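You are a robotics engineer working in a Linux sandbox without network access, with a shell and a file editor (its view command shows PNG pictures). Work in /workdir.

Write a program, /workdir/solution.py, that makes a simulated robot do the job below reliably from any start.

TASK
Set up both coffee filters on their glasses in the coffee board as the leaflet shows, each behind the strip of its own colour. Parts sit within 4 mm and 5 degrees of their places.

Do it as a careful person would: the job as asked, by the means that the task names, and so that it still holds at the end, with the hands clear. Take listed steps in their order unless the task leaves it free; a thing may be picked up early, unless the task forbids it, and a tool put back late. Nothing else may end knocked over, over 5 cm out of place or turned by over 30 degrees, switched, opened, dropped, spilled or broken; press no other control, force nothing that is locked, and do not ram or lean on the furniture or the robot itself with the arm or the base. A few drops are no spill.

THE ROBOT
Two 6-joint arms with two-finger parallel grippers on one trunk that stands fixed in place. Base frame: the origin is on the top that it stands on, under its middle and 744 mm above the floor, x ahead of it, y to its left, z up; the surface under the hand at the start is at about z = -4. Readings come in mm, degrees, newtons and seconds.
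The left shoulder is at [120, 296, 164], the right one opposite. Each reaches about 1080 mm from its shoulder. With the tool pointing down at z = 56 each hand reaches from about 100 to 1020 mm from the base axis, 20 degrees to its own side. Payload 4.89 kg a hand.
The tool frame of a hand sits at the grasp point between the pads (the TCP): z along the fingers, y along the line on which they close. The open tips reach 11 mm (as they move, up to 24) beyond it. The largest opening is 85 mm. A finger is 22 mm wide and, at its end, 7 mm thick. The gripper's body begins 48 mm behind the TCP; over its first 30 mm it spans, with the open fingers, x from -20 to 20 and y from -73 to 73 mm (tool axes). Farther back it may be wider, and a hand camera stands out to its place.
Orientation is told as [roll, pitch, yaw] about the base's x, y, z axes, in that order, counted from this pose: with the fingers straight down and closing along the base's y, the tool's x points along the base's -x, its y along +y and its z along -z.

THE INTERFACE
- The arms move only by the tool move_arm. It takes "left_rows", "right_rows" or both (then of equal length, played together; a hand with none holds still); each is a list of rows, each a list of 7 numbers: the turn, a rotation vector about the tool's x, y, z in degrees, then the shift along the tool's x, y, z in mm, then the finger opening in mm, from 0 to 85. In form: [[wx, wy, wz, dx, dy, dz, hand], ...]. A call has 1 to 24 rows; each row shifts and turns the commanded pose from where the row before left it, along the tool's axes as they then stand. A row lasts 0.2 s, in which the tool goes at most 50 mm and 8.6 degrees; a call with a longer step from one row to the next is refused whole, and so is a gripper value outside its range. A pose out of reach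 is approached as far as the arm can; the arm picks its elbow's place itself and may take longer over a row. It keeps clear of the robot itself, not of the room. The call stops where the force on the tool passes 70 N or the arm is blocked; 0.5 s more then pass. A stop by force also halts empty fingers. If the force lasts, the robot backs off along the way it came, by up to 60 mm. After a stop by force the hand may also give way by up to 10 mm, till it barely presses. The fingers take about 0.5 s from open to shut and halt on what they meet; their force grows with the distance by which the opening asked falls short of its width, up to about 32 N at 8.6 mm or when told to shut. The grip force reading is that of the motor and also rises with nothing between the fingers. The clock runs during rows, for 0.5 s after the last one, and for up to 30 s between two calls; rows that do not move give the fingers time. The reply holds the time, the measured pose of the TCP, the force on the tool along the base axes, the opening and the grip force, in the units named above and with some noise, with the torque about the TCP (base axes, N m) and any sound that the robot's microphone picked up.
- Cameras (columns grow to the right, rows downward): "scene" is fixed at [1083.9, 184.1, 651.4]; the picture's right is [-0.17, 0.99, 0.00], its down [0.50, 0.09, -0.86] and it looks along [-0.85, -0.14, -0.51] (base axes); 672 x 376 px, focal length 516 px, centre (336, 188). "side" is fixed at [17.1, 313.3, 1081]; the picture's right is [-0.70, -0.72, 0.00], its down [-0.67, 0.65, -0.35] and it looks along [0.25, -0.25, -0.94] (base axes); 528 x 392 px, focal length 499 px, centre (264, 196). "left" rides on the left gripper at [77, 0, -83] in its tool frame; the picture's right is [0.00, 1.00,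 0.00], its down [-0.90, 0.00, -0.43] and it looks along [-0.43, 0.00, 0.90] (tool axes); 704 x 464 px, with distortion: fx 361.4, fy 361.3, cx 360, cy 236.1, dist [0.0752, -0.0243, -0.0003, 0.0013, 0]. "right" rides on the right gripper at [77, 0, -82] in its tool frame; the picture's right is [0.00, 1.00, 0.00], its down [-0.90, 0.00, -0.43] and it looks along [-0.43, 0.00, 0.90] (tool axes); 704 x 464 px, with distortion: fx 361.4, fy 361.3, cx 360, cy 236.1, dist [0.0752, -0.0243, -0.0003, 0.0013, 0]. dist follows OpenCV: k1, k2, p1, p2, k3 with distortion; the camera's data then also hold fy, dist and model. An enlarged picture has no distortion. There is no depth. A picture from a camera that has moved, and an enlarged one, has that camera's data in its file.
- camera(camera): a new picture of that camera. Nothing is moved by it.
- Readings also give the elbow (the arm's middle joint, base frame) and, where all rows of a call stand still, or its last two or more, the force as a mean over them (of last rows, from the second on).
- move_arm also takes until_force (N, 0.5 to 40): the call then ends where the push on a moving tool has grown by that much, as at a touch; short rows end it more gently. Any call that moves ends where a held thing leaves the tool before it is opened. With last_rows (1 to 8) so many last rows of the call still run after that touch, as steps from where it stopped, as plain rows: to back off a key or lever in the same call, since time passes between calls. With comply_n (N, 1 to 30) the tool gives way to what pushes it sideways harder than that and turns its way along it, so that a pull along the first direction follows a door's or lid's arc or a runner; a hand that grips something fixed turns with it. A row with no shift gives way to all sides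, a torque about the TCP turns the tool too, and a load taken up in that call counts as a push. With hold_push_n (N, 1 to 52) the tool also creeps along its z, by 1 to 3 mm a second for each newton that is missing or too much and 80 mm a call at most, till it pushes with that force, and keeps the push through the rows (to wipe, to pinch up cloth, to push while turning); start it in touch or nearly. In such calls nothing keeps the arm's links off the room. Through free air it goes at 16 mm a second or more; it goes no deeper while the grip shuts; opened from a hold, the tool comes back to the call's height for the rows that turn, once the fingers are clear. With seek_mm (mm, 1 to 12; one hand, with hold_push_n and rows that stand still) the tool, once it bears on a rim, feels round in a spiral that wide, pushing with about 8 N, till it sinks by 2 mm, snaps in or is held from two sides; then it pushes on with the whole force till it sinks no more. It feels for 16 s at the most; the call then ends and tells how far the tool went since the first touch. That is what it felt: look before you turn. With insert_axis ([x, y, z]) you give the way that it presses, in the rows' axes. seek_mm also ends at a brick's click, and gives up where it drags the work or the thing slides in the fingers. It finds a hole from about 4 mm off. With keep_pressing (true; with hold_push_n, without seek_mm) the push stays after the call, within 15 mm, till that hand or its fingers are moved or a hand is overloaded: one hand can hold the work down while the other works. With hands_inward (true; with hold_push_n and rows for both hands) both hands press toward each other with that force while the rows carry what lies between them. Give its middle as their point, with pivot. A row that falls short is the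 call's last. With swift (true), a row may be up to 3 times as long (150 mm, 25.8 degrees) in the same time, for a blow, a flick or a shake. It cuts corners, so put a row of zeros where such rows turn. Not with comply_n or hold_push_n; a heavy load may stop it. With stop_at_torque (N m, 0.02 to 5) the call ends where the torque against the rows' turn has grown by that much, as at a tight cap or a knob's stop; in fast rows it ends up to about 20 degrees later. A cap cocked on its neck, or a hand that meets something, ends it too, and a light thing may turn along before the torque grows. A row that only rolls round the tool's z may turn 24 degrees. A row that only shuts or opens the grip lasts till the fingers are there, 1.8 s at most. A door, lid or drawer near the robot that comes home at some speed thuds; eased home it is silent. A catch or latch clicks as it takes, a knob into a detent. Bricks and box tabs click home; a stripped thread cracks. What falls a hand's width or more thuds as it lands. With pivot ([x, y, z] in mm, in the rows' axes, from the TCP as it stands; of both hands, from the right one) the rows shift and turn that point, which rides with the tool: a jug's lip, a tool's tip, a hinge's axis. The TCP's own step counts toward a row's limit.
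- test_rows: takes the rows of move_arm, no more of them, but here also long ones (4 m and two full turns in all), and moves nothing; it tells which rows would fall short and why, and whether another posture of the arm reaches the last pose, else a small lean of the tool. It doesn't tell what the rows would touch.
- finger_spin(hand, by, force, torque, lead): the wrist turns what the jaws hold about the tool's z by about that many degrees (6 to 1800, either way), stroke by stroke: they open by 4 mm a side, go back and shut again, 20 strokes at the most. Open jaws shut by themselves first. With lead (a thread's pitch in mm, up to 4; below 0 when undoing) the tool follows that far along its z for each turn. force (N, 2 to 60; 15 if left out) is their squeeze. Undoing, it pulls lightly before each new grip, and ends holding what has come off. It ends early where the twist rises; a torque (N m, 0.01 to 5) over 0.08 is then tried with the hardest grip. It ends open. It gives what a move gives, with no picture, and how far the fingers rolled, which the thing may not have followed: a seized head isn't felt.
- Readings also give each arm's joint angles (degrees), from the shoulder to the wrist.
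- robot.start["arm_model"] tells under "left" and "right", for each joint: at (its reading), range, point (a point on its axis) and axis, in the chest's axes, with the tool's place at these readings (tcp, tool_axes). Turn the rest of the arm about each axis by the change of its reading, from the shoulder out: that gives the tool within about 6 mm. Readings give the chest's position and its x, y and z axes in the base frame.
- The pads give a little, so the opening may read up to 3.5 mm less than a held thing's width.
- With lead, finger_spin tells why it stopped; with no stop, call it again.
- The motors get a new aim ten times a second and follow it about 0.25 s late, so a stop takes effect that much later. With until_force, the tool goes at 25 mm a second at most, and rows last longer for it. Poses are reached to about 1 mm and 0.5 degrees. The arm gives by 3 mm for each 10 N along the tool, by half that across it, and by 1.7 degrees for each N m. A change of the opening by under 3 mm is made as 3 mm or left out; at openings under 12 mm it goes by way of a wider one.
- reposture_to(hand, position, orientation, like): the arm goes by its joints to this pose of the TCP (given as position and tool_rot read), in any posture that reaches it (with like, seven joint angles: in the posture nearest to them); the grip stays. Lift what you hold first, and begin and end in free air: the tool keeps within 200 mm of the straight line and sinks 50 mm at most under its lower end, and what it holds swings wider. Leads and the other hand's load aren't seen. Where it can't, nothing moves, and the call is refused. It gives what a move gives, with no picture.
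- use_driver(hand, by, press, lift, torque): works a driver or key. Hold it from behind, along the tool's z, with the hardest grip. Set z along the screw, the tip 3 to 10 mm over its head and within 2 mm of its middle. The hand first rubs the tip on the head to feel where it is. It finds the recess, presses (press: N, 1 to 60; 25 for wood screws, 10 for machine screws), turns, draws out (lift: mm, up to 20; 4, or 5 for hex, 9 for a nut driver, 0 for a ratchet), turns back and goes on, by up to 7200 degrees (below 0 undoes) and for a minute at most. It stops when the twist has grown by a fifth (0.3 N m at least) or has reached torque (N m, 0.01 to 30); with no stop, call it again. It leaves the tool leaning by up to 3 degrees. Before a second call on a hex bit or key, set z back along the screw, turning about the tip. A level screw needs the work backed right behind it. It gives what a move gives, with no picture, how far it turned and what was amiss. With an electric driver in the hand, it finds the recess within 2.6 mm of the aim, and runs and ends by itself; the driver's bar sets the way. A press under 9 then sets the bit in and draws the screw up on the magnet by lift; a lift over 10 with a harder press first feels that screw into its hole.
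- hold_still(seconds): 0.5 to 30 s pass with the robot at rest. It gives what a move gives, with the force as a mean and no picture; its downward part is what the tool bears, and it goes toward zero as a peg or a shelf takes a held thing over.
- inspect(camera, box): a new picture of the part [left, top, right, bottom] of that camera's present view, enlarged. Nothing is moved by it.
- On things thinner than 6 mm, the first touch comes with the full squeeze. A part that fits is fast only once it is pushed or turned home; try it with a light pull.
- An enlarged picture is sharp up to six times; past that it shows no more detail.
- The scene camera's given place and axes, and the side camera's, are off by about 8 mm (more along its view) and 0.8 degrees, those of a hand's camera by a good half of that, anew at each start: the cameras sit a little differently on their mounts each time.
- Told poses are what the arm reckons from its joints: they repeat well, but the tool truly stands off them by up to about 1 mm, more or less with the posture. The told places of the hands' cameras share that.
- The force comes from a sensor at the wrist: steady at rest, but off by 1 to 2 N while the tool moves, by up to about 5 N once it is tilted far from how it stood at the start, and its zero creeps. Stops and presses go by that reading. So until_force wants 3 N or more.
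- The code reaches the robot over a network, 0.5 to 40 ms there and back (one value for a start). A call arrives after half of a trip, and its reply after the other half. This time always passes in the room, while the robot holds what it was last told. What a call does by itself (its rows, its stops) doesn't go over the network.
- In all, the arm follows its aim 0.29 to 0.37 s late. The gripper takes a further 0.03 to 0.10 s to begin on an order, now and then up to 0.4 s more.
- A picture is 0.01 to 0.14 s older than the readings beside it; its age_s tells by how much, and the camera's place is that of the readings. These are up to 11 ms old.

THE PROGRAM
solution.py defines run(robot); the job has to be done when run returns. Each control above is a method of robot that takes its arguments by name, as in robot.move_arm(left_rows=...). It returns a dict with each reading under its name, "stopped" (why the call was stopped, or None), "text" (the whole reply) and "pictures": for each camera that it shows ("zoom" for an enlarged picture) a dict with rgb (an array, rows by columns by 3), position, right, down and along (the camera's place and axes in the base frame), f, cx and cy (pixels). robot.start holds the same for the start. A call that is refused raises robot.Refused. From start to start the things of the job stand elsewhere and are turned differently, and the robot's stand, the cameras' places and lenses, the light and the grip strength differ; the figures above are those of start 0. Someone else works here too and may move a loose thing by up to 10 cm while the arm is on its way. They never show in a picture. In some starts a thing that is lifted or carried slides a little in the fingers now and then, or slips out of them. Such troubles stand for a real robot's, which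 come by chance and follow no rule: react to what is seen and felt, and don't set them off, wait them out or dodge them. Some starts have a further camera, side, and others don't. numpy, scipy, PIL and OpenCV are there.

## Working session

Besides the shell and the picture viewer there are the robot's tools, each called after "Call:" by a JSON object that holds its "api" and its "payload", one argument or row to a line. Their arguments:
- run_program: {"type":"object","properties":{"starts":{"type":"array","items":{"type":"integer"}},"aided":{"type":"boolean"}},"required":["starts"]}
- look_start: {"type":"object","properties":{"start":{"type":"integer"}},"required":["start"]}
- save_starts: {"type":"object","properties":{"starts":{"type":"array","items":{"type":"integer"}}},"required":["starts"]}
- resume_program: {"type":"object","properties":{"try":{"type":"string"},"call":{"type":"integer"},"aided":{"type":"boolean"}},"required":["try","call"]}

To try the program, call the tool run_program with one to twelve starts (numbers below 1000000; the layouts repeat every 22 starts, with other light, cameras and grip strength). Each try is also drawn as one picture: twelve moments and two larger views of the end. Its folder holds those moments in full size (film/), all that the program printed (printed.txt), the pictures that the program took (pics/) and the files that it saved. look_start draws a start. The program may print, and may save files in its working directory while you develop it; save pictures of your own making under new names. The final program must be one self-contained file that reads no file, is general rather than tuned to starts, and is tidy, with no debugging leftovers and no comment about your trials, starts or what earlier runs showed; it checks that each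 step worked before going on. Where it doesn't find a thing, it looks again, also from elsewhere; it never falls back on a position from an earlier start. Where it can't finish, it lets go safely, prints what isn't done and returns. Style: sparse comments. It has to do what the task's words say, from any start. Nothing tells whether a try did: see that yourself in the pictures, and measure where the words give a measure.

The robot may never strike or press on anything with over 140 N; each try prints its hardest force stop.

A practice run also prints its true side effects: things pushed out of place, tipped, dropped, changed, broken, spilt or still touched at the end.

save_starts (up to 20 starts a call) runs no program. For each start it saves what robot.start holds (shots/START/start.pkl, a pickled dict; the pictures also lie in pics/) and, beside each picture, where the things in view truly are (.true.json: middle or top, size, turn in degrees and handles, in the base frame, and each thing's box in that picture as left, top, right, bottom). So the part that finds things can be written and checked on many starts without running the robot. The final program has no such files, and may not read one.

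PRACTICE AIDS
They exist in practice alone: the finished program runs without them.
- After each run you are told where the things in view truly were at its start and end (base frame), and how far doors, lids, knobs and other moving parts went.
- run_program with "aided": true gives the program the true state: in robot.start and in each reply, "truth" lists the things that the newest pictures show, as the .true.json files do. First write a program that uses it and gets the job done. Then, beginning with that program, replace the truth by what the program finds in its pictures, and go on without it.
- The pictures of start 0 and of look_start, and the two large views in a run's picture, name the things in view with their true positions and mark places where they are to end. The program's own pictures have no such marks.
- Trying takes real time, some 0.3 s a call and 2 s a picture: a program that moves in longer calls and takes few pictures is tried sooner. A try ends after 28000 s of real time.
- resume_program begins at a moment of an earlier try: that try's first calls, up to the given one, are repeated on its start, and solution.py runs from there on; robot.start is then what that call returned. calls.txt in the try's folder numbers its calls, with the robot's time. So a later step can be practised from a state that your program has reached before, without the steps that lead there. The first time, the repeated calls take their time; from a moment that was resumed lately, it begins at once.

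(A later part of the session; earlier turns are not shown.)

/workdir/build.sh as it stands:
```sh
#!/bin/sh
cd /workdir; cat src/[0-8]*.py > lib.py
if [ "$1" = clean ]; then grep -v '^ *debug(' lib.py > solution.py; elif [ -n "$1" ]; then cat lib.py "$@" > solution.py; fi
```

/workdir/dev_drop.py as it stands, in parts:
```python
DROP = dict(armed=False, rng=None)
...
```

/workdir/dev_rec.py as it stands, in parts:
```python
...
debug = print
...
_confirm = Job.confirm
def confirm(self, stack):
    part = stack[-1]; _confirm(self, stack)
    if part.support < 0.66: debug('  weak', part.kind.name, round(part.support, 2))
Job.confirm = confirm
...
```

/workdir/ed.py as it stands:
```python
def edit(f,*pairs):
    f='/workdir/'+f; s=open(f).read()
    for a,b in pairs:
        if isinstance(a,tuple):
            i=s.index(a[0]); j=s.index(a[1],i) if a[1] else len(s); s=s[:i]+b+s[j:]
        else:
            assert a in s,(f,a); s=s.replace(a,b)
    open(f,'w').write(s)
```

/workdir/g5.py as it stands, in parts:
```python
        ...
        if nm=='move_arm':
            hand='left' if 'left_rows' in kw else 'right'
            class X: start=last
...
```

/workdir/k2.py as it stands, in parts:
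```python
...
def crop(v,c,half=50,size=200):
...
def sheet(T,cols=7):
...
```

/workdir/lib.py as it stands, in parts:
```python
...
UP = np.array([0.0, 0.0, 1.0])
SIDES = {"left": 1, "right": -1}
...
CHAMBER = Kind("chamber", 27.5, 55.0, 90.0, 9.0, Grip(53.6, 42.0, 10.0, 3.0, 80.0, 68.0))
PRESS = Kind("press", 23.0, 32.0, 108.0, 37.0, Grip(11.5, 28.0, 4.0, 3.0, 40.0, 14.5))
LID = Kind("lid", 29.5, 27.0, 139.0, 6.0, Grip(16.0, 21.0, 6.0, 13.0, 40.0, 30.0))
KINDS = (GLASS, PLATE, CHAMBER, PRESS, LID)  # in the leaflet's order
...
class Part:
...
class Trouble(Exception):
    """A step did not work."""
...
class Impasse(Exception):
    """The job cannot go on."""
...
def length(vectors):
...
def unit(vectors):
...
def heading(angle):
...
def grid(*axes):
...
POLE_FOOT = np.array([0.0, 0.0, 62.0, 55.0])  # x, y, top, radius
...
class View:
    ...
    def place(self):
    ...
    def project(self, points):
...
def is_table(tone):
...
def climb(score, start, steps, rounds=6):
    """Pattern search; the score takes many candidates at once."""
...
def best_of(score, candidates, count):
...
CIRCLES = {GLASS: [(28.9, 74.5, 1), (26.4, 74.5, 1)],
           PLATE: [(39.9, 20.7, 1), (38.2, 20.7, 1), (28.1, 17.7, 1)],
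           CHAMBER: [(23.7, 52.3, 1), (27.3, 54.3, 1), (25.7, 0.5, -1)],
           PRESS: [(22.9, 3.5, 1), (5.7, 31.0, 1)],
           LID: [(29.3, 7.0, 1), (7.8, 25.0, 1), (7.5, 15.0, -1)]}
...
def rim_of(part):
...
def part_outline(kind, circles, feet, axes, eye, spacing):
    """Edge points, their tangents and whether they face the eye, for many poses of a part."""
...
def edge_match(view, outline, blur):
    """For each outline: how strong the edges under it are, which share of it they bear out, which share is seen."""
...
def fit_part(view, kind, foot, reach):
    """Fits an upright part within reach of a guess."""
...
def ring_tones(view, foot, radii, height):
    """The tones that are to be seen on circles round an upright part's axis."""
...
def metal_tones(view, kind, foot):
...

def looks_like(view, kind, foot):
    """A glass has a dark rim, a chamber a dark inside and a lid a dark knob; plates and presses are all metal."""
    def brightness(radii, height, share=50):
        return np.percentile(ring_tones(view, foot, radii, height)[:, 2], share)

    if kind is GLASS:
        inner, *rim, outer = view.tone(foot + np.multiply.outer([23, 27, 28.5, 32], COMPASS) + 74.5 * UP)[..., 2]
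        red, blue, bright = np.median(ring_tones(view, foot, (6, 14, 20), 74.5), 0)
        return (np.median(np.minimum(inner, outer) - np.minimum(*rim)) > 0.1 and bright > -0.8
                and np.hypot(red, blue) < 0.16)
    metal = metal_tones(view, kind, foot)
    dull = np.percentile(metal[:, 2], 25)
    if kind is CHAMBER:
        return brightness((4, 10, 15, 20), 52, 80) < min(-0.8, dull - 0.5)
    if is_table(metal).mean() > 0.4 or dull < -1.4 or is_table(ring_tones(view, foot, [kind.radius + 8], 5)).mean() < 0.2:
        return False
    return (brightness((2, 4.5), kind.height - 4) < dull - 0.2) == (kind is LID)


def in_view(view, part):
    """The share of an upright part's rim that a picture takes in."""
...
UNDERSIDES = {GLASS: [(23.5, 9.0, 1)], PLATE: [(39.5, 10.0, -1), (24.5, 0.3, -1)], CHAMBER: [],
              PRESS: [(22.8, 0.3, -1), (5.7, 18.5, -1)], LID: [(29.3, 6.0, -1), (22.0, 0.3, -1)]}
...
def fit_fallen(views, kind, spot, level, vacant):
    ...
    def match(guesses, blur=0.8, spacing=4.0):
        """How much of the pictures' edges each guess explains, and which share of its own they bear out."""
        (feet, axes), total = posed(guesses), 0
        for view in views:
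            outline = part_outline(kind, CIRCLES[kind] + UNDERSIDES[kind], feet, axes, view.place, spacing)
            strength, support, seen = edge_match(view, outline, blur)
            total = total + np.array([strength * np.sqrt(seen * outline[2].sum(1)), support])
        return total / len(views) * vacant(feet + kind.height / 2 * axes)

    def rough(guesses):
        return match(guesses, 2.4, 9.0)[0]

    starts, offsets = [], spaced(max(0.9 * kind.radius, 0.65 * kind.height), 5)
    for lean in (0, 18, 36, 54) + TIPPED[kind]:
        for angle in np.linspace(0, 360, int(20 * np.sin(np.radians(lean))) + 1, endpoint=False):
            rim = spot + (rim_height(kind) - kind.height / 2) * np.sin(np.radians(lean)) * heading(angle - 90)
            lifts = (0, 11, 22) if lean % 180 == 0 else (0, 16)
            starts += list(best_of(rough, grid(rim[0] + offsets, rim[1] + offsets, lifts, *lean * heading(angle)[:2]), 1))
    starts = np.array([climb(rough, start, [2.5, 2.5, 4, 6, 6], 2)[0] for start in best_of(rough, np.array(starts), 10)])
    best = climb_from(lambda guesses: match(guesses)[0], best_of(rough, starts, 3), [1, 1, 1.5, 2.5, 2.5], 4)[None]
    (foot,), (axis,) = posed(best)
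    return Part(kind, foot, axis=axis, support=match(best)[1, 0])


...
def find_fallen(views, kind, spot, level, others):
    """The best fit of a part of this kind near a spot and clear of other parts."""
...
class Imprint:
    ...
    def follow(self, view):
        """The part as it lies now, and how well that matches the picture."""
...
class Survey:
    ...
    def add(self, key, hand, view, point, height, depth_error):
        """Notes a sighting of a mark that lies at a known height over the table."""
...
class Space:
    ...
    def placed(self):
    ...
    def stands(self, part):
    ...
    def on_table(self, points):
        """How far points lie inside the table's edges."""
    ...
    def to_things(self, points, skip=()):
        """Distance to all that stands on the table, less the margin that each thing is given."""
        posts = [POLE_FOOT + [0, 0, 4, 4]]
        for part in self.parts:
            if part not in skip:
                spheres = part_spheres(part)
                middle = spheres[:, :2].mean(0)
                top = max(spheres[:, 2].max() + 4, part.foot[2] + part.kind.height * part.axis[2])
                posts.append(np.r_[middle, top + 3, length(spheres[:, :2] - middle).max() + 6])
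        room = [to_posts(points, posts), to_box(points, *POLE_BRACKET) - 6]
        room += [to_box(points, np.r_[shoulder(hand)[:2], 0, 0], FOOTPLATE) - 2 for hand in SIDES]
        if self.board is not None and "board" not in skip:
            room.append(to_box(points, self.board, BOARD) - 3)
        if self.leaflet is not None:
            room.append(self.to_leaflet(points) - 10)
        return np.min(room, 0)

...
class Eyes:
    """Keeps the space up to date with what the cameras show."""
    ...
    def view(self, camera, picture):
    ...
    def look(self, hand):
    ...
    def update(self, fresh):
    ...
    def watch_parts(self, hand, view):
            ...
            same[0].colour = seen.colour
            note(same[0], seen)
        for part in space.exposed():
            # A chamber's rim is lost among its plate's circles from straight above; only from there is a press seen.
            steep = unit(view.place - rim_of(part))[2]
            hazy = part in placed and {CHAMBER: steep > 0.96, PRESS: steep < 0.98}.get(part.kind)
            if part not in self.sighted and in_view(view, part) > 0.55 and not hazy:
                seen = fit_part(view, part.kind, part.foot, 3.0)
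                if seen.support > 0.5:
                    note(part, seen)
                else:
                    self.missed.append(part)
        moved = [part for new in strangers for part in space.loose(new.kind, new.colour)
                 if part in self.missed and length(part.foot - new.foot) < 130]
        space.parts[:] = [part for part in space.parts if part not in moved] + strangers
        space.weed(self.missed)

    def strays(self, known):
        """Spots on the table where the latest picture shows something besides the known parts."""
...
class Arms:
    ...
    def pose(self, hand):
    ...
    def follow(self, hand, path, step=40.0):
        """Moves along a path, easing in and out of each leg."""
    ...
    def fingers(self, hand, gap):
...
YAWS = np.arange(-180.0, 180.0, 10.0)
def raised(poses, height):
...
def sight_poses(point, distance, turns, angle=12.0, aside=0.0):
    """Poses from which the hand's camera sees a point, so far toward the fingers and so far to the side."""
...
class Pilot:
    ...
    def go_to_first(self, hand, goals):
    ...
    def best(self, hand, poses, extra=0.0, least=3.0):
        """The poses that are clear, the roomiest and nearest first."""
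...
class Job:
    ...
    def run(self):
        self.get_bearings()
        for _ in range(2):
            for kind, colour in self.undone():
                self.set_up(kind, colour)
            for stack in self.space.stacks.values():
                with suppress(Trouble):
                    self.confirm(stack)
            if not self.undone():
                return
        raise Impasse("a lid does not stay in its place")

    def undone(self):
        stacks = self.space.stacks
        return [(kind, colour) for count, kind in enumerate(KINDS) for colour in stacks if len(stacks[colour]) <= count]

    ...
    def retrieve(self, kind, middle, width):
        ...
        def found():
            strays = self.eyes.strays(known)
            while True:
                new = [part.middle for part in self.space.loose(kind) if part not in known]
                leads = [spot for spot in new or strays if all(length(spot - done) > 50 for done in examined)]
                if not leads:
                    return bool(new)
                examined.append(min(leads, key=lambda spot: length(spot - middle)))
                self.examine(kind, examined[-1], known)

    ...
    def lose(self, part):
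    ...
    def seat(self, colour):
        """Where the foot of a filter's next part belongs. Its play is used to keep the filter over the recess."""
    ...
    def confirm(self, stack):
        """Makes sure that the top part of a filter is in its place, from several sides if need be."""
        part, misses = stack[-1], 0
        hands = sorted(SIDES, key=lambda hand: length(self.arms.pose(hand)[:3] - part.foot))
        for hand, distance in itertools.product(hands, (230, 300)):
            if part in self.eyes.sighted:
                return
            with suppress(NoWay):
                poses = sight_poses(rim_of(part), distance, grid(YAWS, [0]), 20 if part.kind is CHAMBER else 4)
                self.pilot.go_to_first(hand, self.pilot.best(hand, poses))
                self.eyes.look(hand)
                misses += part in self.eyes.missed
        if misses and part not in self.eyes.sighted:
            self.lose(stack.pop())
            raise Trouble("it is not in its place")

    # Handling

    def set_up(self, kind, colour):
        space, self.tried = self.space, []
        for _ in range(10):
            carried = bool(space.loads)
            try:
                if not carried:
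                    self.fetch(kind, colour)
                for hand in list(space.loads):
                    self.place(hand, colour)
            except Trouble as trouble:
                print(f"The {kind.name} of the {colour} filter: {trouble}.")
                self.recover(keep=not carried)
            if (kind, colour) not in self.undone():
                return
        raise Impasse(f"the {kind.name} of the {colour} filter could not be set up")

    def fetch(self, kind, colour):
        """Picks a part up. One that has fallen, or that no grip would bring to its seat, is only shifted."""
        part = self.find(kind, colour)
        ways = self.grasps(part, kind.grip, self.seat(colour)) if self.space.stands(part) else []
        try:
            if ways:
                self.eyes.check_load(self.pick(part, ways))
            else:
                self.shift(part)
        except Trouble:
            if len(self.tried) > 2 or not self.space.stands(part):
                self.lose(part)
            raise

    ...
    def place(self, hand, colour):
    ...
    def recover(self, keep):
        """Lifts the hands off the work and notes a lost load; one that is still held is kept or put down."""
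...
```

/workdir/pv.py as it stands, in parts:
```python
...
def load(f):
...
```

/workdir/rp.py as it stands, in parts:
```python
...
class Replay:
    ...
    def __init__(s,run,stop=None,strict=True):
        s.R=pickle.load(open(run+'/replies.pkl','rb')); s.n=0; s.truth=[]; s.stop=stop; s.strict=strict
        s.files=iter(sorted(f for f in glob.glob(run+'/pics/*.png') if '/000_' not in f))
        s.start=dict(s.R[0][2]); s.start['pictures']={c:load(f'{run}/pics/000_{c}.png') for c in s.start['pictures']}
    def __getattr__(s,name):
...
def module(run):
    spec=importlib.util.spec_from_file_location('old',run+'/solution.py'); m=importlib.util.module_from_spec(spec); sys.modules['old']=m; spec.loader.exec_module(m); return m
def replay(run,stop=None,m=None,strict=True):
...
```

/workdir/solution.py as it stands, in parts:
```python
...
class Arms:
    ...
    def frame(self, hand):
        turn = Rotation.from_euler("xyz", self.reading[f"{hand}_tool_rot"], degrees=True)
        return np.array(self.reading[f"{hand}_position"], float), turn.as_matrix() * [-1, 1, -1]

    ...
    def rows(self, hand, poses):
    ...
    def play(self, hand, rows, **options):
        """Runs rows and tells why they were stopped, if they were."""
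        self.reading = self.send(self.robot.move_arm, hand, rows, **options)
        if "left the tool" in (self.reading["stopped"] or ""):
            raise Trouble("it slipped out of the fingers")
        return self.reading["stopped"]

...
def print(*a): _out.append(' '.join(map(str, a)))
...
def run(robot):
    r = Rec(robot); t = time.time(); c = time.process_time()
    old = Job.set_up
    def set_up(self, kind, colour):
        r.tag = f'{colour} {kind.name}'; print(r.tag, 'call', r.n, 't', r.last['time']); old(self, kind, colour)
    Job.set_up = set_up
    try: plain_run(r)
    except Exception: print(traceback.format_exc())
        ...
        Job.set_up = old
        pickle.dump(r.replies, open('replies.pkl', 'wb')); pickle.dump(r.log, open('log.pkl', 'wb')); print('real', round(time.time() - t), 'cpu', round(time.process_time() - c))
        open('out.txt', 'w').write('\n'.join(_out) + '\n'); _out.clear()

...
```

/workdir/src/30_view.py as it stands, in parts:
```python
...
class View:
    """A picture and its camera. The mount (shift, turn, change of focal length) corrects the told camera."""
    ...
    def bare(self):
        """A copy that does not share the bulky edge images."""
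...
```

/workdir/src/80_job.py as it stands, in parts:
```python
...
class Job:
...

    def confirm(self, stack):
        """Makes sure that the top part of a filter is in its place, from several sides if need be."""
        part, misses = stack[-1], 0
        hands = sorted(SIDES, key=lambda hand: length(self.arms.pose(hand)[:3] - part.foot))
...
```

```bash
cd /workdir && cat > m6.py <<'E'
import pickle,glob,numpy as np
for f in sorted(glob.glob('runs/*/replies.pkl')):
    src=open(f.replace('replies.pkl','solution.py')).read()
    R=pickle.load(open(f,'rb')); M=[(n,k,o) for n,(nm,k,o) in enumerate(R) if nm=='move_arm']
    for i,(n,k,o) in enumerate(M):
        if 'left the tool' in (o.get('stopped') or ''):
            h='left' if 'left_rows' in k else 'right'; rows=np.array(k[h+'_rows'])
            if np.ptp(rows[:,6])>0: continue
            j=i
            while h+'_rows' not in M[j-1][1] or M[j-1][1][h+'_rows'][0][6]==rows[0,6]: j-=1
            while h+'_rows' not in M[j][1]: j+=1
            g=M[j][2]; P=np.array([m[2][h+'_position'] for m in M[j:i+1]])
            print(f[5:-12],n,'order',round(rows[0,6]),'moves',i-j,'dt',round(o['time']-g['time'],1),'path',round(np.linalg.norm(np.diff(P,axis=0),axis=1).sum()),(P[-1]-P[0]).round())
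E
python m6.py | tail -60
```

```text
015_start92 191 order 44 moves 2 dt 4.8 path 229 [-78. 150. 134.]
017_start104 463 order 47 moves 2 dt 2.8 path 30 [-0.  1. 29.]
017_start104 510 order 70 moves 2 dt 3.7 path 117 [66. 12. 86.]
020_start208 67 order 47 moves 2 dt 7.6 path 144 [ 77. -35. 105.]
020_start209 120 order 47 moves 1 dt 1.6 path 28 [-0.  0. 28.]
020_start211 396 order 44 moves 2 dt 6.1 path 64 [  3. -21.  56.]
020_start211 475 order 2 moves 2 dt 5.6 path 398 [  1.   1. 398.]
022_start216 264 order 2 moves 2 dt 5.1 path 222 [-57. -35. 210.]
022_start224 197 order 44 moves 2 dt 4.0 path 155 [-44. 100.  92.]
023_start233 125 order 70 moves 1 dt 1.6 path 29 [-0.  0. 29.]
023_start233 266 order 2 moves 2 dt 4.0 path 184 [ -2.  -1. 184.]
026_start314 78 order 70 moves 1 dt 1.6 path 29 [ 0.  0. 29.]
026_start317 131 order 44 moves 3 dt 8.2 path 196 [ -54. -156.   39.]
026_start317 182 order 6 moves 2 dt 3.3 path 119 [ -0.  -0. 119.]
```

```bash
cd /workdir && cat src/30_view.py | sed -n 1,141p | grep -v '^$' | head -130; cat > m7.py <<'E'
from rp import *
import sys,lib as L
for run in sys.argv[1:]:
    m=module(run); C=[]; old=m.find_fallen; S={}
    def ff(views,kind,spot,level,others):
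        p=old(views,kind,spot,level,others); r=S['r']
        T=sum([(lambda T:T if isinstance(T,list) else T['things'])(o['truth']) for n,k,o in r.R[max(0,r.n-12):r.n+1] if o.get('pictures')],[])[::-1]
        t=[t for t in T if t['name'].endswith(kind.name) and np.linalg.norm(np.array(t['centre'][:2])-spot[:2])<60]
        V=[]
        for v in views:
            w=L.View.__new__(L.View); w.__dict__.update(v.bare().__dict__); V.append(w)
        if t or sum(c['truth'] is None for c in C)<6:
            C.append(dict(run=run,n=r.n,views=V,kind=kind.name,spot=spot,level=level,others=[(o.kind.name,o.foot,o.axis) for o in others],truth=t[0] if t else None))
        return p
    m.find_fallen=ff; m.debug=lambda *a:None; S['r']=r=Replay(run,700 if '325' in run else 330 if run[-3:] in('324','318','319','323','321') else None); job=m.Job(r)
    try: job.run()
    except BaseException as e: print(run,repr(e))
    pickle.dump(C,open(f'held/ex_{run[5:]}.pkl','wb')); print(run,len(C))
E
export OMP_NUM_THREADS=1; (python m7.py runs/029_start325 runs/029_start328 runs/028_start318 runs/028_start319 > o1.txt 2>&1 & python m7.py runs/029_start327 runs/029_start329 runs/028_start320 runs/028_start322 runs/028_start323 > o2.txt 2>&1; wait; cat o1.txt o2.txt)
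```

```text
# ---------------------------------------------------------------- pictures
CONTRASTS = np.array([[0.33, 1.2, 0.4], [0.34, -1.2, 0.4], [0.33, 0.0, -0.8]], np.float32)
FAINT = 0.006  # a slope that is as likely grain as an edge
FAR = 1e5
class View:
    """A picture and its camera. The mount (shift, turn, change of focal length) corrects the told camera."""
    def __init__(self, picture, mount, blockers):
        self.mount, self.blockers = mount, blockers
        self.told_place = np.array(picture["position"], float)
        self.told_axes = np.array([picture[key] for key in ("right", "down", "along")], float).T
        self.focal = np.array([picture["f"], picture.get("fy", picture["f"])], float)
        self.centre = np.array([picture["cx"], picture["cy"]], float) - 0.5
        self.dist = np.array(picture.get("dist", np.zeros(5)), float)
        self.rgb = np.asarray(picture["rgb"], np.uint8)
        self.tensors = {}
    @property
    def place(self):
        return self.told_place + self.told_axes @ self.mount[:3]
    @property
    def axes(self):
        return self.told_axes @ cv2.Rodrigues(np.radians(self.mount[3:6]))[0]
    def project(self, points):
        local = (np.asarray(points, float) - self.place) @ self.axes
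        depth = np.maximum(local[..., 2], 1.0)
        x, y = local[..., 0] / depth, local[..., 1] / depth
        k1, k2, p1, p2, k3 = self.dist
        r2 = x * x + y * y
        gain = 1 + r2 * (k1 + r2 * (k2 + r2 * k3))
        bent = np.stack([x * gain + 2 * p1 * x * y + p2 * (r2 + 2 * x * x),
                         y * gain + 2 * p2 * x * y + p1 * (r2 + 2 * y * y)], -1)
        return np.where(r2[..., None] < 2.5, bent, -9) * self.focal * (1 + self.mount[6]) + self.centre
    def bare(self):
        """A copy that does not share the bulky edge images."""
        view = copy.copy(self)
        view.tensors = {}
        return view
    def from_tool(self, place, axes):
        """The same picture in the tool's frame, in which the camera has this place and these axes."""
        view = copy.copy(self)
        view.robot_depth, view.table_tone = self.robot_depth, self.table_tone
        view.told_place, view.told_axes = place, axes
        return view
    def scale(self, point):
        """Pixels per mm at a point."""
        return self.focal[0] / max((point - self.told_place) @ self.told_axes[:, 2], 1.0)
    def sees(self, points, border=3):
        """Which points lie in the picture and are not hidden by the robot."""
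        points = np.asarray(points, float)
        pixels = self.project(points)
        inside = ((pixels > border) & (pixels < np.array(self.rgb.shape[1::-1]) - 1 - border)).all(-1)
        return inside & (sample(self.robot_depth, pixels, cv2.INTER_NEAREST) > length(points - self.place))
    @cached_property
    def robot_depth(self):
        return self.depth_of(self.blockers)
    def depth_of(self, hulls):
        depth = np.full(self.rgb.shape[:2], FAR, np.float32)
        for corners in sorted(hulls, key=lambda c: -length(c.mean(0) - self.place)):
            local = (corners - self.place) @ self.axes
            if local[:, 2].max() > 20 and not ((local.min(0) < 0) & (local.max(0) > 0)).all():
                flat = local[:, :2] / np.maximum(local[:, 2:], 10)
                flat *= 1 + self.dist[0] * np.minimum(length(flat), 0.85)[:, None] ** 2
                hull = cv2.convexHull((flat * self.focal + self.centre).astype(np.int32))
                cv2.fillConvexPoly(depth, hull, float(length(local.mean(0))))
        return depth
    @cached_property
    def tones(self):
        """Redness, blueness and brightness of each pixel, as logarithms."""
        red, green, blue = cv2.split(np.log(cv2.GaussianBlur(self.rgb.astype(np.float32), (0, 0), 0.8) + 6))
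        return cv2.merge([red - green, blue - green, green])
    @cached_property
    def table_tone(self):
        """The commonest green among the places where the table may be."""
        spots = grid(np.arange(-100, 600, 6), np.arange(-650, 650, 6), [0])
        tones = sample(self.tones, self.project(spots[self.sees(spots)]))
        tones = np.vstack([tones, self.tones[::40, ::40].reshape(-1, 3)])
        weights = np.clip(-0.02 - tones[:, 0], 0.002, 0.1) * (tones[:, 1] < 0.02) * (tones[:, 2] > 3.8)
        counts, reds, blues = np.histogram2d(*tones[:, :2].T, 60, [[-0.9, 0.3]] * 2, weights=weights)
        i, j = np.unravel_index(ndimage.gaussian_filter(counts, 1.5).argmax(), counts.shape)
        off = length(tones[:, :2] - [reds[i] + 0.01, blues[j] + 0.01])
        return np.median(tones[off <= max(0.08, off.min())], 0)
    @cached_property
    def contrasts(self):
        return np.sqrt((self.rgb + np.float32(6)) / np.exp(self.table_tone[2])) @ CONTRASTS
    def slopes(self, blur):
        if blur not in self.tensors:
            self.tensors[blur] = edge_tensor(self.contrasts, blur)
        return self.tensors[blur]
    def tone(self, points):
        """The tones at points, counted from the table's."""
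        return sample(self.tones, self.project(points)) - self.table_tone
def edge_tensor(image, blur):
    """The colour gradient's structure tensor: its trace, and its direction as a doubled angle."""
    image = cv2.GaussianBlur(image, (0, 0), blur)
    dx, dy = (cv2.Sobel(image, -1, k, 1 - k, scale=blur / 8) for k in (1, 0))
    xx, yy, xy = (sum(cv2.split(product)) for product in (dx * dx, dy * dy, dx * dy))
    return cv2.merge([xx + yy, xx - yy, 2 * xy])
def sample(image, pixels, how=cv2.INTER_LINEAR):
    flat = np.asarray(pixels, np.float32).reshape(-1, 2)
    padded = np.zeros((len(flat) // 1024 + 1, 1024, 2), np.float32)
    padded.reshape(-1, 2)[:len(flat)] = flat
    values = cv2.remap(image, padded, None, how, borderMode=cv2.BORDER_REPLICATE)
    return values.reshape(-1, *image.shape[2:])[:len(flat)].reshape(pixels.shape[:-1] + image.shape[2:])
def is_table(tone):
    red, blue, bright = np.moveaxis(tone, -1, 0)
    return (red > -0.16) & (red + 0.35 * blue < 0.09) & (blue > -0.2) & (blue < 0.14) & (bright > -0.8)
def is_wood(tone):
    red, blue, bright = np.moveaxis(tone, -1, 0)
    return (red + 0.4 * blue > 0.33) & (blue > -0.55) & (bright > -1.15) & (bright < 0.3)
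def is_paper(tone):
    red, blue, bright = np.moveaxis(tone, -1, 0)
    return (red + 0.35 * blue > 0.12) & (red < 0.42) & (bright > -0.3)
runs/029_start325 End('stop')
runs/029_start325 10
runs/029_start328 3
runs/028_start318 End('stop')
runs/028_start318 5
runs/028_start319 End('stop')
runs/028_start319 10
runs/029_start327 7
runs/029_start329 7
runs/028_start320 8
runs/028_start322 12
runs/028_start323 End('stop')
runs/028_start323 8
```

```bash
cd /workdir && grep -n "def climb\b" -B1 -A32 lib.py | grep -v '^[0-9]*-$' | cut -d- -f2- | head -40; cat > m8.py <<'E'
from lib import *
import pickle,glob,time,sys
from multiprocessing import Pool
K={k.name:k for k in KINDS}
def one(f):
    out=[]
    for c in pickle.load(open(f,'rb')):
        k=K[c['kind']]; t0=time.process_time()
        if len(sys.argv)>1 and c['kind'] not in sys.argv[1:]: continue
        p=find_fallen(c['views'],k,c['spot'],c['level'],[Part(K[n],f,axis=a) for n,f,a in c['others']]); t=c['truth']
        if t and min(length(Part(K[n],f,axis=a).middle-t['centre']) for n,f,a in c['others'])<8: t=None
        out.append((c['kind'],-1 if not t else t['tilt'],c['run'][-3:],c['n'],round(p.support,2),round(p.lean),round(float(length(p.middle-t['centre'])),1) if t else None,round(time.process_time()-t0,1)))
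    return out
if __name__=='__main__':
    R=sorted(sum(Pool(2).map(one,sorted(glob.glob('held/ex_*'))),[]))
    for k in K:
        A=[r for r in R if r[0]==k]
        if not A: continue
        print(k,'neg',sorted(float(r[4]) for r in A if r[1]<0)[-3:],'t',round(np.mean([r[-1] for r in A]),1))
        print('   ',' '.join(f"{r[1]}:{r[4]}" for r in A if r[1]>=0 and r[6]<5 and abs(r[5]-r[1])<6))
        for r in A:
            if r[1]>=0 and (r[6]>=5 or abs(r[5]-r[1])>=6): print('    BAD',*r[1:-1])
E
OMP_NUM_THREADS=1 python m8.py
```

```text
381:def climb(score, start, steps, rounds=6):
    """Pattern search; the score takes many candidates at once."""
    best, steps = np.array(start, float), np.array(steps, float)
    moves = grid(*[(0, -1, 1) if step else (0,) for step in steps])
    for _ in range(rounds):
        for _ in range(10):
            scores = score(best + moves * steps)
            best += moves[scores.argmax()] * steps
            if scores.argmax() == 0:
                break
        steps *= 0.6
    return best, scores.max()
def climb_from(score, starts, steps, rounds=6):
    return max((climb(score, start, steps, rounds) for start in starts), key=lambda pair: pair[1])[0]
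def best_of(score, candidates, count):
    scores = np.concatenate([score(some) for some in np.array_split(candidates, len(candidates) // 1000 + 1)])
    return candidates[np.argsort(-scores)[:count]]
def find_table(views, level):
    """The table top as an upright frame at its middle, and its half sizes."""
    step = 12
    axis = np.arange(-1320, 1321, step)
    cells = grid(axis, axis, [level])
    green, other = np.zeros((2, len(cells)))
    for view in views:
        steep = unit(view.place - cells)[:, 2]
        weight = view.sees(cells) * (steep > 0.25) * np.minimum(1, 600 * steep / length(view.place - cells))
        table = is_table(view.tone(cells))
glass neg [] t 5.5
    0:0.65 87:0.72 87:0.71 87:0.72 87:0.71 87:0.72 87:0.71
plate neg [] t 4.7
    0:0.82 0:0.84 0:0.81 0:0.89 0:0.84 0:0.83 16:0.83 32:0.87
chamber neg [0.27, 0.3, 0.83] t 2.8
    0:0.89 0:0.92 34:0.82 36:0.75 88:0.69 88:0.69 88:0.6 88:0.75 88:0.71
    BAD 88 323 152 0.4 66 16.6
press neg [0.22, 0.25, 0.27] t 1.5
    0:0.8 0:0.82 0:0.77 121:0.54 121:0.57 121:0.5 121:0.6 121:0.49 121:0.75 121:0.75
    BAD 121 319 219 0.5 115 1.7
    BAD 121 325 340 0.33 108 5.1
lid neg [0.22, 0.37, 0.39] t 2.8
    0:0.95 0:0.94 0:0.94 0:0.94 36:0.9 37:0.86 37:0.89 38:0.83 137:0.63 138:0.82 138:0.82 138:0.7 138:0.67 138:0.68 138:0.85 138:0.87 180:0.86 180:0.81
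```

```bash
cd /workdir && cat > m9.py <<'E'
from m8 import *
from k2 import crop,sheet
T=[]
for f in sorted(glob.glob('held/ex_*')):
    for c in pickle.load(open(f,'rb')):
        if (c['run'][-3:],c['n']) in (('319',219),('325',340),('323',152),('327',377)):
            k=K[c['kind']]; p=find_fallen(c['views'],k,c['spot'],c['level'],[Part(K[n],f,axis=a) for n,f,a in c['others']])
            for v in c['views']:
                im,u,s=crop(v,np.array(c['truth']['centre']),k.radius*1.6 if k is PRESS else 55,240)
                P,_,S=part_outline(k,CIRCLES[k]+UNDERSIDES[k],p.foot,p.axis,v.place,3)
                for q,w in zip(v.project(P[0]),S[0]):
                    if w>0.2: cv2.circle(im,tuple(((q-u)*s+120).astype(int)),1,(0,0,255),-1)
                T.append(im)
sheet(T,6)
E
python m9.py
```

```text
(no output)
```

View /workdir/v/a.png

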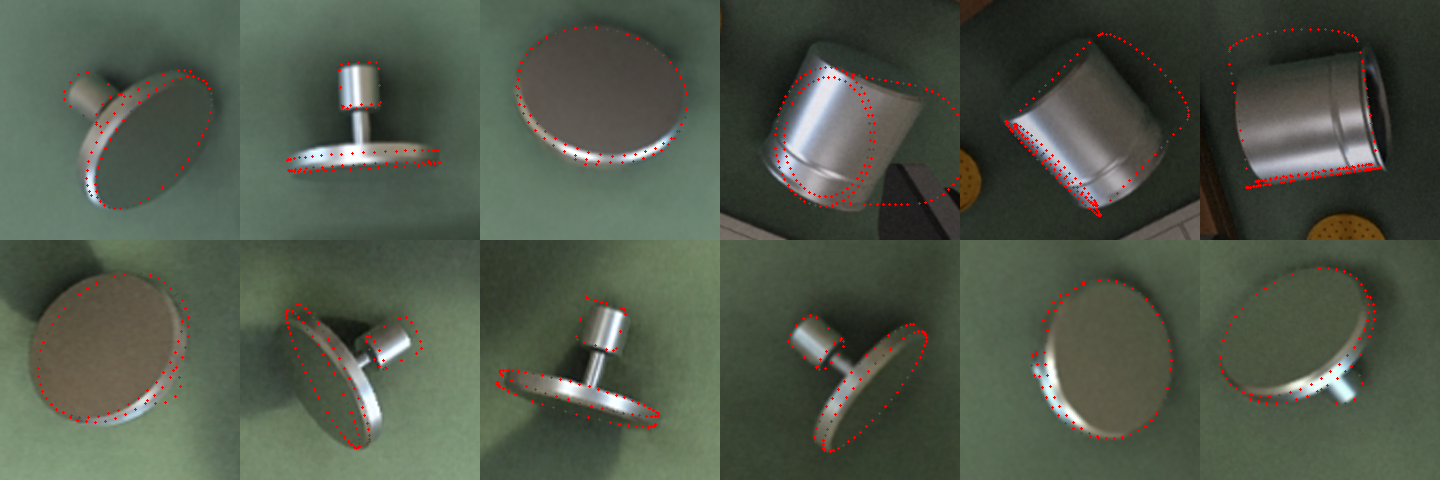

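```bash
cd /workdir && export OMP_NUM_THREADS=1; cp lib.py lib0.txt; t(){ cp lib0.txt lib.py; sed -i "$1" lib.py; echo "== $1"; python m8.py chamber press lid; }; t 's/np.array(\[strength \* np.sqrt(seen/np.array([support * np.sqrt(seen/'; t 's/np.array(starts), 10)/np.array(starts), 20)/; s/best_of(rough, starts, 3), \[1, 1, 1.5/best_of(rough, starts, 8), [1, 1, 1.5/'; cp lib0.txt lib.py
```

```text
== s/np.array(\[strength \* np.sqrt(seen/np.array([support * np.sqrt(seen/
chamber neg [0.27, 0.31, 0.83] t 2.8
    0:0.89 0:0.91 34:0.83 36:0.77 88:0.7 88:0.69 88:0.58 88:0.6 88:0.73 88:0.72
press neg [0.25, 0.29, 0.29] t 1.5
    0:0.81 0:0.83 0:0.78 121:0.55 121:0.57 121:0.5 121:0.51 121:0.6 121:0.5 121:0.75 121:0.76
    BAD 121 319 219 0.51 114 1.3
lid neg [0.27, 0.37, 0.4] t 2.8
    0:0.95 0:0.94 0:0.94 0:0.94 36:0.9 37:0.86 37:0.9 38:0.83 137:0.64 138:0.84 138:0.83 138:0.72 138:0.68 138:0.69 138:0.86 138:0.89 180:0.9 180:0.85
== s/np.array(starts), 10)/np.array(starts), 20)/; s/best_of(rough, starts, 3), \[1, 1, 1.5/best_of(rough, starts, 8), [1, 1, 1.5/
chamber neg [0.27, 0.3, 0.83] t 4.7
    0:0.89 0:0.92 34:0.82 36:0.76 88:0.69 88:0.69 88:0.58 88:0.6 88:0.75 88:0.71
press neg [0.22, 0.27, 0.29] t 3.1
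    0:0.8 0:0.82 0:0.77 121:0.54 121:0.57 121:0.49 121:0.5 121:0.6 121:0.49 121:0.75 121:0.75
    BAD 121 319 219 0.5 115 1.6
lid neg [0.22, 0.37, 0.4] t 5.4
    0:0.95 0:0.93 0:0.94 0:0.94 36:0.9 37:0.86 37:0.9 38:0.83 137:0.63 138:0.82 138:0.82 138:0.7 138:0.67 138:0.68 138:0.85 138:0.87 180:0.87 180:0.84
```

```bash
cd /workdir && cat > m10.py <<'E'
from rp import *
import sys,collections
S=collections.defaultdict(list)
for run in sys.argv[1:]:
    m=module(run); old=m.Eyes.watch_parts; m.debug=lambda *a:None; r=Replay(run); job=m.Job(r)
    def wp(self,hand,view):
        old(self,hand,view)
        if len(self.spots)>1:
            for c,st in job.space.stacks.items():
                if len(st)<5:
                    p=m.Part(m.KINDS[len(st)],job.seat(c)); steep=m.unit(view.place-m.rim_of(p))[2]
                    if m.in_view(view,p)>0.55 and not {m.CHAMBER: steep > 0.96, m.PRESS: steep < 0.98}.get(p.kind):
                        S[p.kind.name].append(round(float(m.fit_part(view,p.kind,p.foot,3.0).support),2))
    m.Eyes.watch_parts=wp
    try: job.run()
    except BaseException as e: print(run,repr(e))
for k,v in S.items(): print(k,len(v),sorted(v)[-8:])
E
export OMP_NUM_THREADS=1; ls -d runs/02[2-4]* | head -30 | tr '\n' ' '; (python m10.py runs/023_start23[0-2] > o1.txt 2>&1 & python m10.py runs/023_start22[7-9] > o2.txt 2>&1; wait; cat o1.txt o2.txt)
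```

```text
runs/022_start216 runs/022_start218 runs/022_start222 runs/022_start223 runs/022_start224 runs/022_start225 runs/022_start226 runs/022_start227 runs/022_start228 runs/022_start229 runs/023_start230 runs/023_start231 runs/023_start232 runs/023_start233 runs/023_start238 runs/023_start253 runs/023_start260 runs/023_start275 runs/023_start282 runs/023_start297 runs/024_start300 runs/024_start301 runs/024_start302 runs/024_start303 runs/024_start304 runs/024_start305 runs/024_start306 runs/024_start307 runs/023_start230 KeyError('silver')
runs/023_start231 KeyError(np.float64(-65.0))
runs/023_start232 KeyError(np.float64(-65.0))
Traceback (most recent call last):
  File "/workdir/m10.py", line 5, in <module>
    m=module(run); old=m.Eyes.watch_parts; m.debug=lambda *a:None; r=Replay(run); job=m.Job(r)
  File "/workdir/rp.py", line 24, in module
    spec=importlib.util.spec_from_file_location('old',run+'/solution.py'); m=importlib.util.module_from_spec(spec); sys.modules['old']=m; spec.loader.exec_module(m); return m
                                                                                                                                          ~~~~~~~~~~~~~~~~~~~~~~~^^^
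FileNotFoundError: [Errno 2] No such file or directory: '/workdir/runs/023_start22[7-9]/solution.py'
```

```bash
cd /workdir && sed -i 's/if len(self.spots)>1:/if r.n>40:/' m10.py; export OMP_NUM_THREADS=1; (python m10.py runs/023_start23[0-2] > o1.txt 2>&1 & python m10.py runs/022_start22[7-9] > o2.txt 2>&1; wait; cat o1.txt o2.txt)
```

```text
glass 8 [0.09, 0.1, 0.1, 0.12, 0.13, 0.13, 0.13, 0.16]
plate 14 [0.24, 0.28, 0.28, 0.29, 0.31, 0.33, 0.33, 0.34]
chamber 8 [0.14, 0.15, 0.16, 0.16, 0.17, 0.17, 0.18, 0.25]
lid 26 [0.59, 0.67, 0.68, 0.73, 0.73, 0.74, 0.78, 0.9]
runs/022_start227 Impasse('the press of the gold filter is nowhere to be seen')
glass 6 [0.07, 0.07, 0.11, 0.13, 0.13, 0.14]
plate 14 [0.28, 0.29, 0.29, 0.32, 0.33, 0.34, 0.36, 0.36]
chamber 8 [0.15, 0.16, 0.16, 0.16, 0.17, 0.18, 0.24, 0.26]
lid 45 [0.55, 0.61, 0.62, 0.63, 0.64, 0.65, 0.77, 0.85]
```

```bash
cd /workdir && cat > m10.py <<'E'
from rp import *
import sys,collections
S=collections.defaultdict(list)
for run in sys.argv[1:]:
    m=module(run); old=m.Eyes.watch_parts; m.debug=lambda *a:None; r=Replay(run); job=m.Job(r)
    def wp(self,hand,view):
        old(self,hand,view)
        if r.n>40:
            for c,st in job.space.stacks.items():
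                if len(st)>2:
                    p=m.Part(m.KINDS[len(st)],job.seat(c)) if len(st)<5 else st[-1]; steep=m.unit(view.place-m.rim_of(p))[2]
                    if m.in_view(view,p)>0.55 and not {m.PRESS: steep < 0.95}.get(p.kind):
                        q=m.fit_part(view,p.kind,p.foot,3.0)
                        dull=np.percentile(m.metal_tones(view,p.kind,q.foot)[:,2],25); knob=np.median(m.ring_tones(view,q.foot,(2,4.5),p.kind.height-4)[:,2])
                        if q.support>0.45 or len(st)==3: S[len(st)].append(tuple(round(float(x),2) for x in (q.support,dull,knob-dull,steep)))
    m.Eyes.watch_parts=wp
    try: job.run()
    except BaseException as e: print(run,repr(e))
for k,v in S.items(): print(k,len(v),' '.join('%.2f/%.1f/%.1f/%.2f'%x for x in (sorted(v)[-10:] if k<5 else sorted(v,key=lambda x:x[2])[-10:])), min(x[1] for x in v))
E
export OMP_NUM_THREADS=1; (python m10.py runs/023_start23[0-3] > o1.txt 2>&1 & python m10.py runs/022_start22[5689] > o2.txt 2>&1; wait; cat o1.txt o2.txt)
```

```text
4 24 0.59/-0.0/0.5/0.97 0.62/-0.3/0.1/0.81 0.65/-0.4/0.5/1.00 0.67/-0.3/0.7/0.99 0.68/-0.1/0.7/1.00 0.73/-0.5/0.9/1.00 0.73/-0.0/0.8/1.00 0.74/-0.6/0.8/1.00 0.78/0.1/0.7/1.00 0.90/-1.3/0.1/0.74 -1.26
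5 13 0.91/0.2/-1.1/0.86 0.87/-0.1/-1.0/0.87 0.72/0.1/-1.0/0.94 0.81/-0.2/-1.0/0.93 0.74/0.2/-0.9/0.93 0.82/0.1/-0.8/1.00 0.83/-0.2/-0.8/0.94 0.85/-0.1/-0.7/0.93 0.86/-0.2/-0.7/0.84 0.82/-0.2/-0.7/0.93 -0.23
4 31 0.58/-0.4/0.1/0.74 0.58/-0.4/0.1/0.66 0.58/-0.2/0.1/0.84 0.61/-1.0/0.0/0.81 0.61/-0.4/0.5/0.63 0.61/-0.3/0.3/0.65 0.62/-1.1/0.0/0.77 0.63/0.0/0.0/0.76 0.64/-0.2/0.0/0.75 0.65/-0.3/0.7/0.57 -1.17
5 13 0.87/0.2/-1.0/0.93 0.88/0.1/-0.9/0.77 0.89/-0.0/-0.9/0.86 0.88/0.1/-0.9/0.86 0.82/0.1/-0.9/0.93 0.87/-0.1/-0.8/0.96 0.84/-0.3/-0.7/0.93 0.81/-0.2/-0.7/0.97 0.87/-0.1/-0.7/0.93 0.81/-0.0/-0.3/0.71 -0.27
```

```bash
cd /workdir && cat > e.py <<'E'
from ed import edit
edit('src/53_fallen.py',
("""            strength, support, seen = edge_match(view, outline, blur)
            total = total + np.array([strength * np.sqrt(seen * outline[2].sum(1)), support])
""","""            _, support, seen = edge_match(view, outline, blur)
            total = total + np.array([support * np.sqrt(seen * outline[2].sum(1)), support])
"""),
("""    starts = np.array([climb(rough, start, [2.5, 2.5, 4, 6, 6], 2)[0] for start in best_of(rough, np.array(starts), 10)])
""","""    starts = best_of(rough, np.array(starts), 14)
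    starts = np.array([climb(rough, start, [2.5, 2.5, 4, 6, 6], 2)[0] for start in starts])
"""),
("best_of(rough, starts, 3), [1, 1, 1.5","best_of(rough, starts, 5), [1, 1, 1.5"),
("""            starts += list(best_of(rough, grid(rim[0] + offsets, rim[1] + offsets, lifts, *lean * heading(angle)[:2]), 1))
""","""            guesses = grid(rim[0] + offsets, rim[1] + offsets, lifts, *lean * heading(angle)[:2])
            starts.extend(best_of(rough, guesses, 1))
"""))
edit('src/52_detect.py',
('''def looks_like(view, kind, foot):''','''def has_dark_knob(view, kind, foot):
    knob = ring_tones(view, foot, (2, 4.5), kind.height - 4)
    return np.median(knob[:, 2]) < np.percentile(metal_tones(view, kind, foot)[:, 2], 25) - 0.2


def looks_like(view, kind, foot):'''),
('''    def brightness(radii, height, share=50):
        return np.percentile(ring_tones(view, foot, radii, height)[:, 2], share)

''',''),
("return brightness((4, 10, 15, 20), 52, 80) < min(-0.8, dull - 0.5)","return np.percentile(ring_tones(view, foot, (4, 10, 15, 20), 52)[:, 2], 80) < min(-0.8, dull - 0.5)"),
("""    if is_table(metal).mean() > 0.4 or dull < -1.4 or is_table(ring_tones(view, foot, [kind.radius + 8], 5)).mean() < 0.2:
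        return False
    return (brightness((2, 4.5), kind.height - 4) < dull - 0.2) == (kind is LID)
""","""    around = ring_tones(view, foot, [kind.radius + 8], 5)
    if is_table(metal).mean() > 0.4 or dull < -1.4 or is_table(around).mean() < 0.2:
        return False
    return has_dark_knob(view, kind, foot) == (kind is LID)
"""))
edit('src/65_eyes.py',
("                if seen.support > 0.5:\n","                if seen.support > 0.5 and (part.kind is not LID or has_dark_knob(view, LID, seen.foot)):\n"))
edit('src/60_space.py',
("""                posts.append(np.r_[middle, top + 3,""","""                top += min(self.unknown_height, CHAMBER.height) * (part in placed)
                posts.append(np.r_[middle, top + 3,"""),
("        posts = [POLE_FOOT + [0, 0, 4, 4]]\n","        posts, placed = [POLE_FOOT + [0, 0, 4, 4]], self.placed()\n"))
edit('src/80_job.py',
(("        for _ in range(2):\n            for kind, colour in self.undone():","    def undone(self)"),'''        for _ in range(4 * len(KINDS)):
            self.set_up(*self.undone()[0])
            if not self.undone() and all([self.confirm(stack) for stack in self.space.stacks.values()]):
                return
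        raise Impasse("the parts do not stay in their places")

'''),
("""            strays = self.eyes.strays(known)
""","""            strays = [spot for spot in self.eyes.strays(known)
                      if self.space.on_table(spot) > 70 or length(spot - middle) < 2 * width]
"""),
(('''        """Makes sure that the top part''',"    # Handling"),'''        """Whether the top part of a filter is in its place, seen from several sides if need be."""
        part, misses = stack[-1], 0
        hands = sorted(SIDES, key=lambda hand: length(self.arms.pose(hand)[:3] - part.foot))
        for hand, distance in itertools.product(hands, (230, 300)):
            if part in self.eyes.sighted:
                break
            with suppress(NoWay):
                poses = sight_poses(rim_of(part), distance, grid(YAWS, [0]), 20 if part.kind is CHAMBER else 4)
                self.pilot.go_to_first(hand, self.pilot.best(hand, poses))
                self.eyes.look(hand)
                misses += part in self.eyes.missed
        if part in self.eyes.sighted or not misses:
            return True
        self.lose(stack.pop())
        return False

    def review(self, load, colour):
        """After a mishap near a filter, looks whether the load has fallen into its seat and the rest still stands."""
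        stack, seat = self.space.stacks[colour], self.seat(colour)
        apart = 0.0 if self.last_seen is None else length((self.last_seen - seat)[:2])
        self.eyes.sighted = []
        if self.last_seen is not None and apart < 60:
            stack.append(Part(load.kind, seat, load.colour))
            self.space.parts.append(stack[-1])
        while apart < 120 and stack and not self.confirm(stack):
            pass

'''),
(("    def set_up(self, kind, colour):","    def fetch("),'''    def set_up(self, kind, colour):
        space, self.tried = self.space, []
        for _ in range(10):
            carried = bool(space.loads)
            try:
                if not carried:
                    self.fetch(kind, colour)
                for hand in list(space.loads):
                    self.place(hand, colour)
            except Trouble as trouble:
                print(f"The {kind.name} of the {colour} filter: {trouble}.")
                loaded = bool(space.loads)
                self.recover(keep=not carried)
                if loaded and not space.loads:
                    self.review(colour)
            if self.undone()[:1] != [(kind, colour)]:
                return
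        raise Impasse(f"the {kind.name} of the {colour} filter could not be set up")

'''),
("def review(self, load, colour):","def review(self, colour):"),
("""            stack.append(Part(load.kind, seat, load.colour))
""","""            stack.append(Part(KINDS[len(stack)], seat, colour if stack else ""))
"""),
("""        self.confirm(stack)

    def insert""","""        if not self.confirm(stack):
            raise Trouble("it is not in its place")

    def insert"""))
E
python e.py && ./build.sh && python names.py lib.py
```

```text
undefined {'debug'}
unused ['_']
long [(865, 122), (875, 125), (913, 121), (1291, 121), (1317, 121), (1321, 121)]
```

```bash
cd /workdir && cat > e.py <<'E'
from ed import edit
edit('src/80_job.py',
("def confirm(self, stack):","def confirm(self, stack, doubted=False):"),
("        part, misses = stack[-1], 0\n","        part = stack[-1]\n"),
("misses += part in self.eyes.missed","doubted |= part in self.eyes.missed"),
("or not misses:","or not doubted:"),
(("        if self.last_seen is not None and apart < 60:","    # Handling"),'''        if self.last_seen is not None and apart < 60:
            stack.append(Part(KINDS[len(stack)], seat, colour if stack else ""))
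            self.space.parts.append(stack[-1])
            self.confirm(stack, doubted=True)
        if stack and apart < 120:
            self.confirm(stack)

'''))
edit('dev_rec.py',("def confirm(self, stack):\n    part = stack[-1]; _confirm(self, stack)\n    if part.support < 0.66: debug('  weak', part.kind.name, round(part.support, 2))",
"def confirm(self, stack, doubted=False):\n    part = stack[-1]; ok = _confirm(self, stack, doubted)\n    if part.support < 0.66 or doubted: debug('  confirm', ok, doubted, part.kind.name, round(part.support, 2))\n    return ok"))
E
python e.py; cat > dev_seat.py <<'E'


_insert = Job.insert
SEAT = dict(done=set(), rng=None)
def insert(self, hand, seat, yaw):
    rng = SEAT['rng'] = SEAT['rng'] or np.random.default_rng(int(abs(self.space.board[0]) * 1000))
    key = len(self.space.placed()); load = self.space.loads[hand]
    if key not in SEAT['done'] and rng.random() < 0.5:
        SEAT['done'].add(key)
        off = heading(rng.uniform(0, 360)) * rng.choice([0.0, 0.0, 55.0]) + rng.uniform(0, 25) * UP
        here = self.arms.pose(hand); self.arms.follow(hand, [here, here + np.r_[off, 0, 0]])
        with suppress(Trouble): self.arms.fingers(hand, min(85, load.grip.width + 8))
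        here = self.arms.pose(hand); self.arms.follow(hand, [here, raised(here, 20)])
        self.arms.orders[hand] = max(load.grip.width - 10, 0)
        debug('  DROP over seat', off.round(), self.arms.robot.n)
        raise Trouble('it slipped out of the fingers')
    SEAT['done'].add(key)
    return _insert(self, hand, seat, yaw)
Job.insert = insert
E
./build.sh dev_rec.py dev_seat.py
```

```text
(no output)
```

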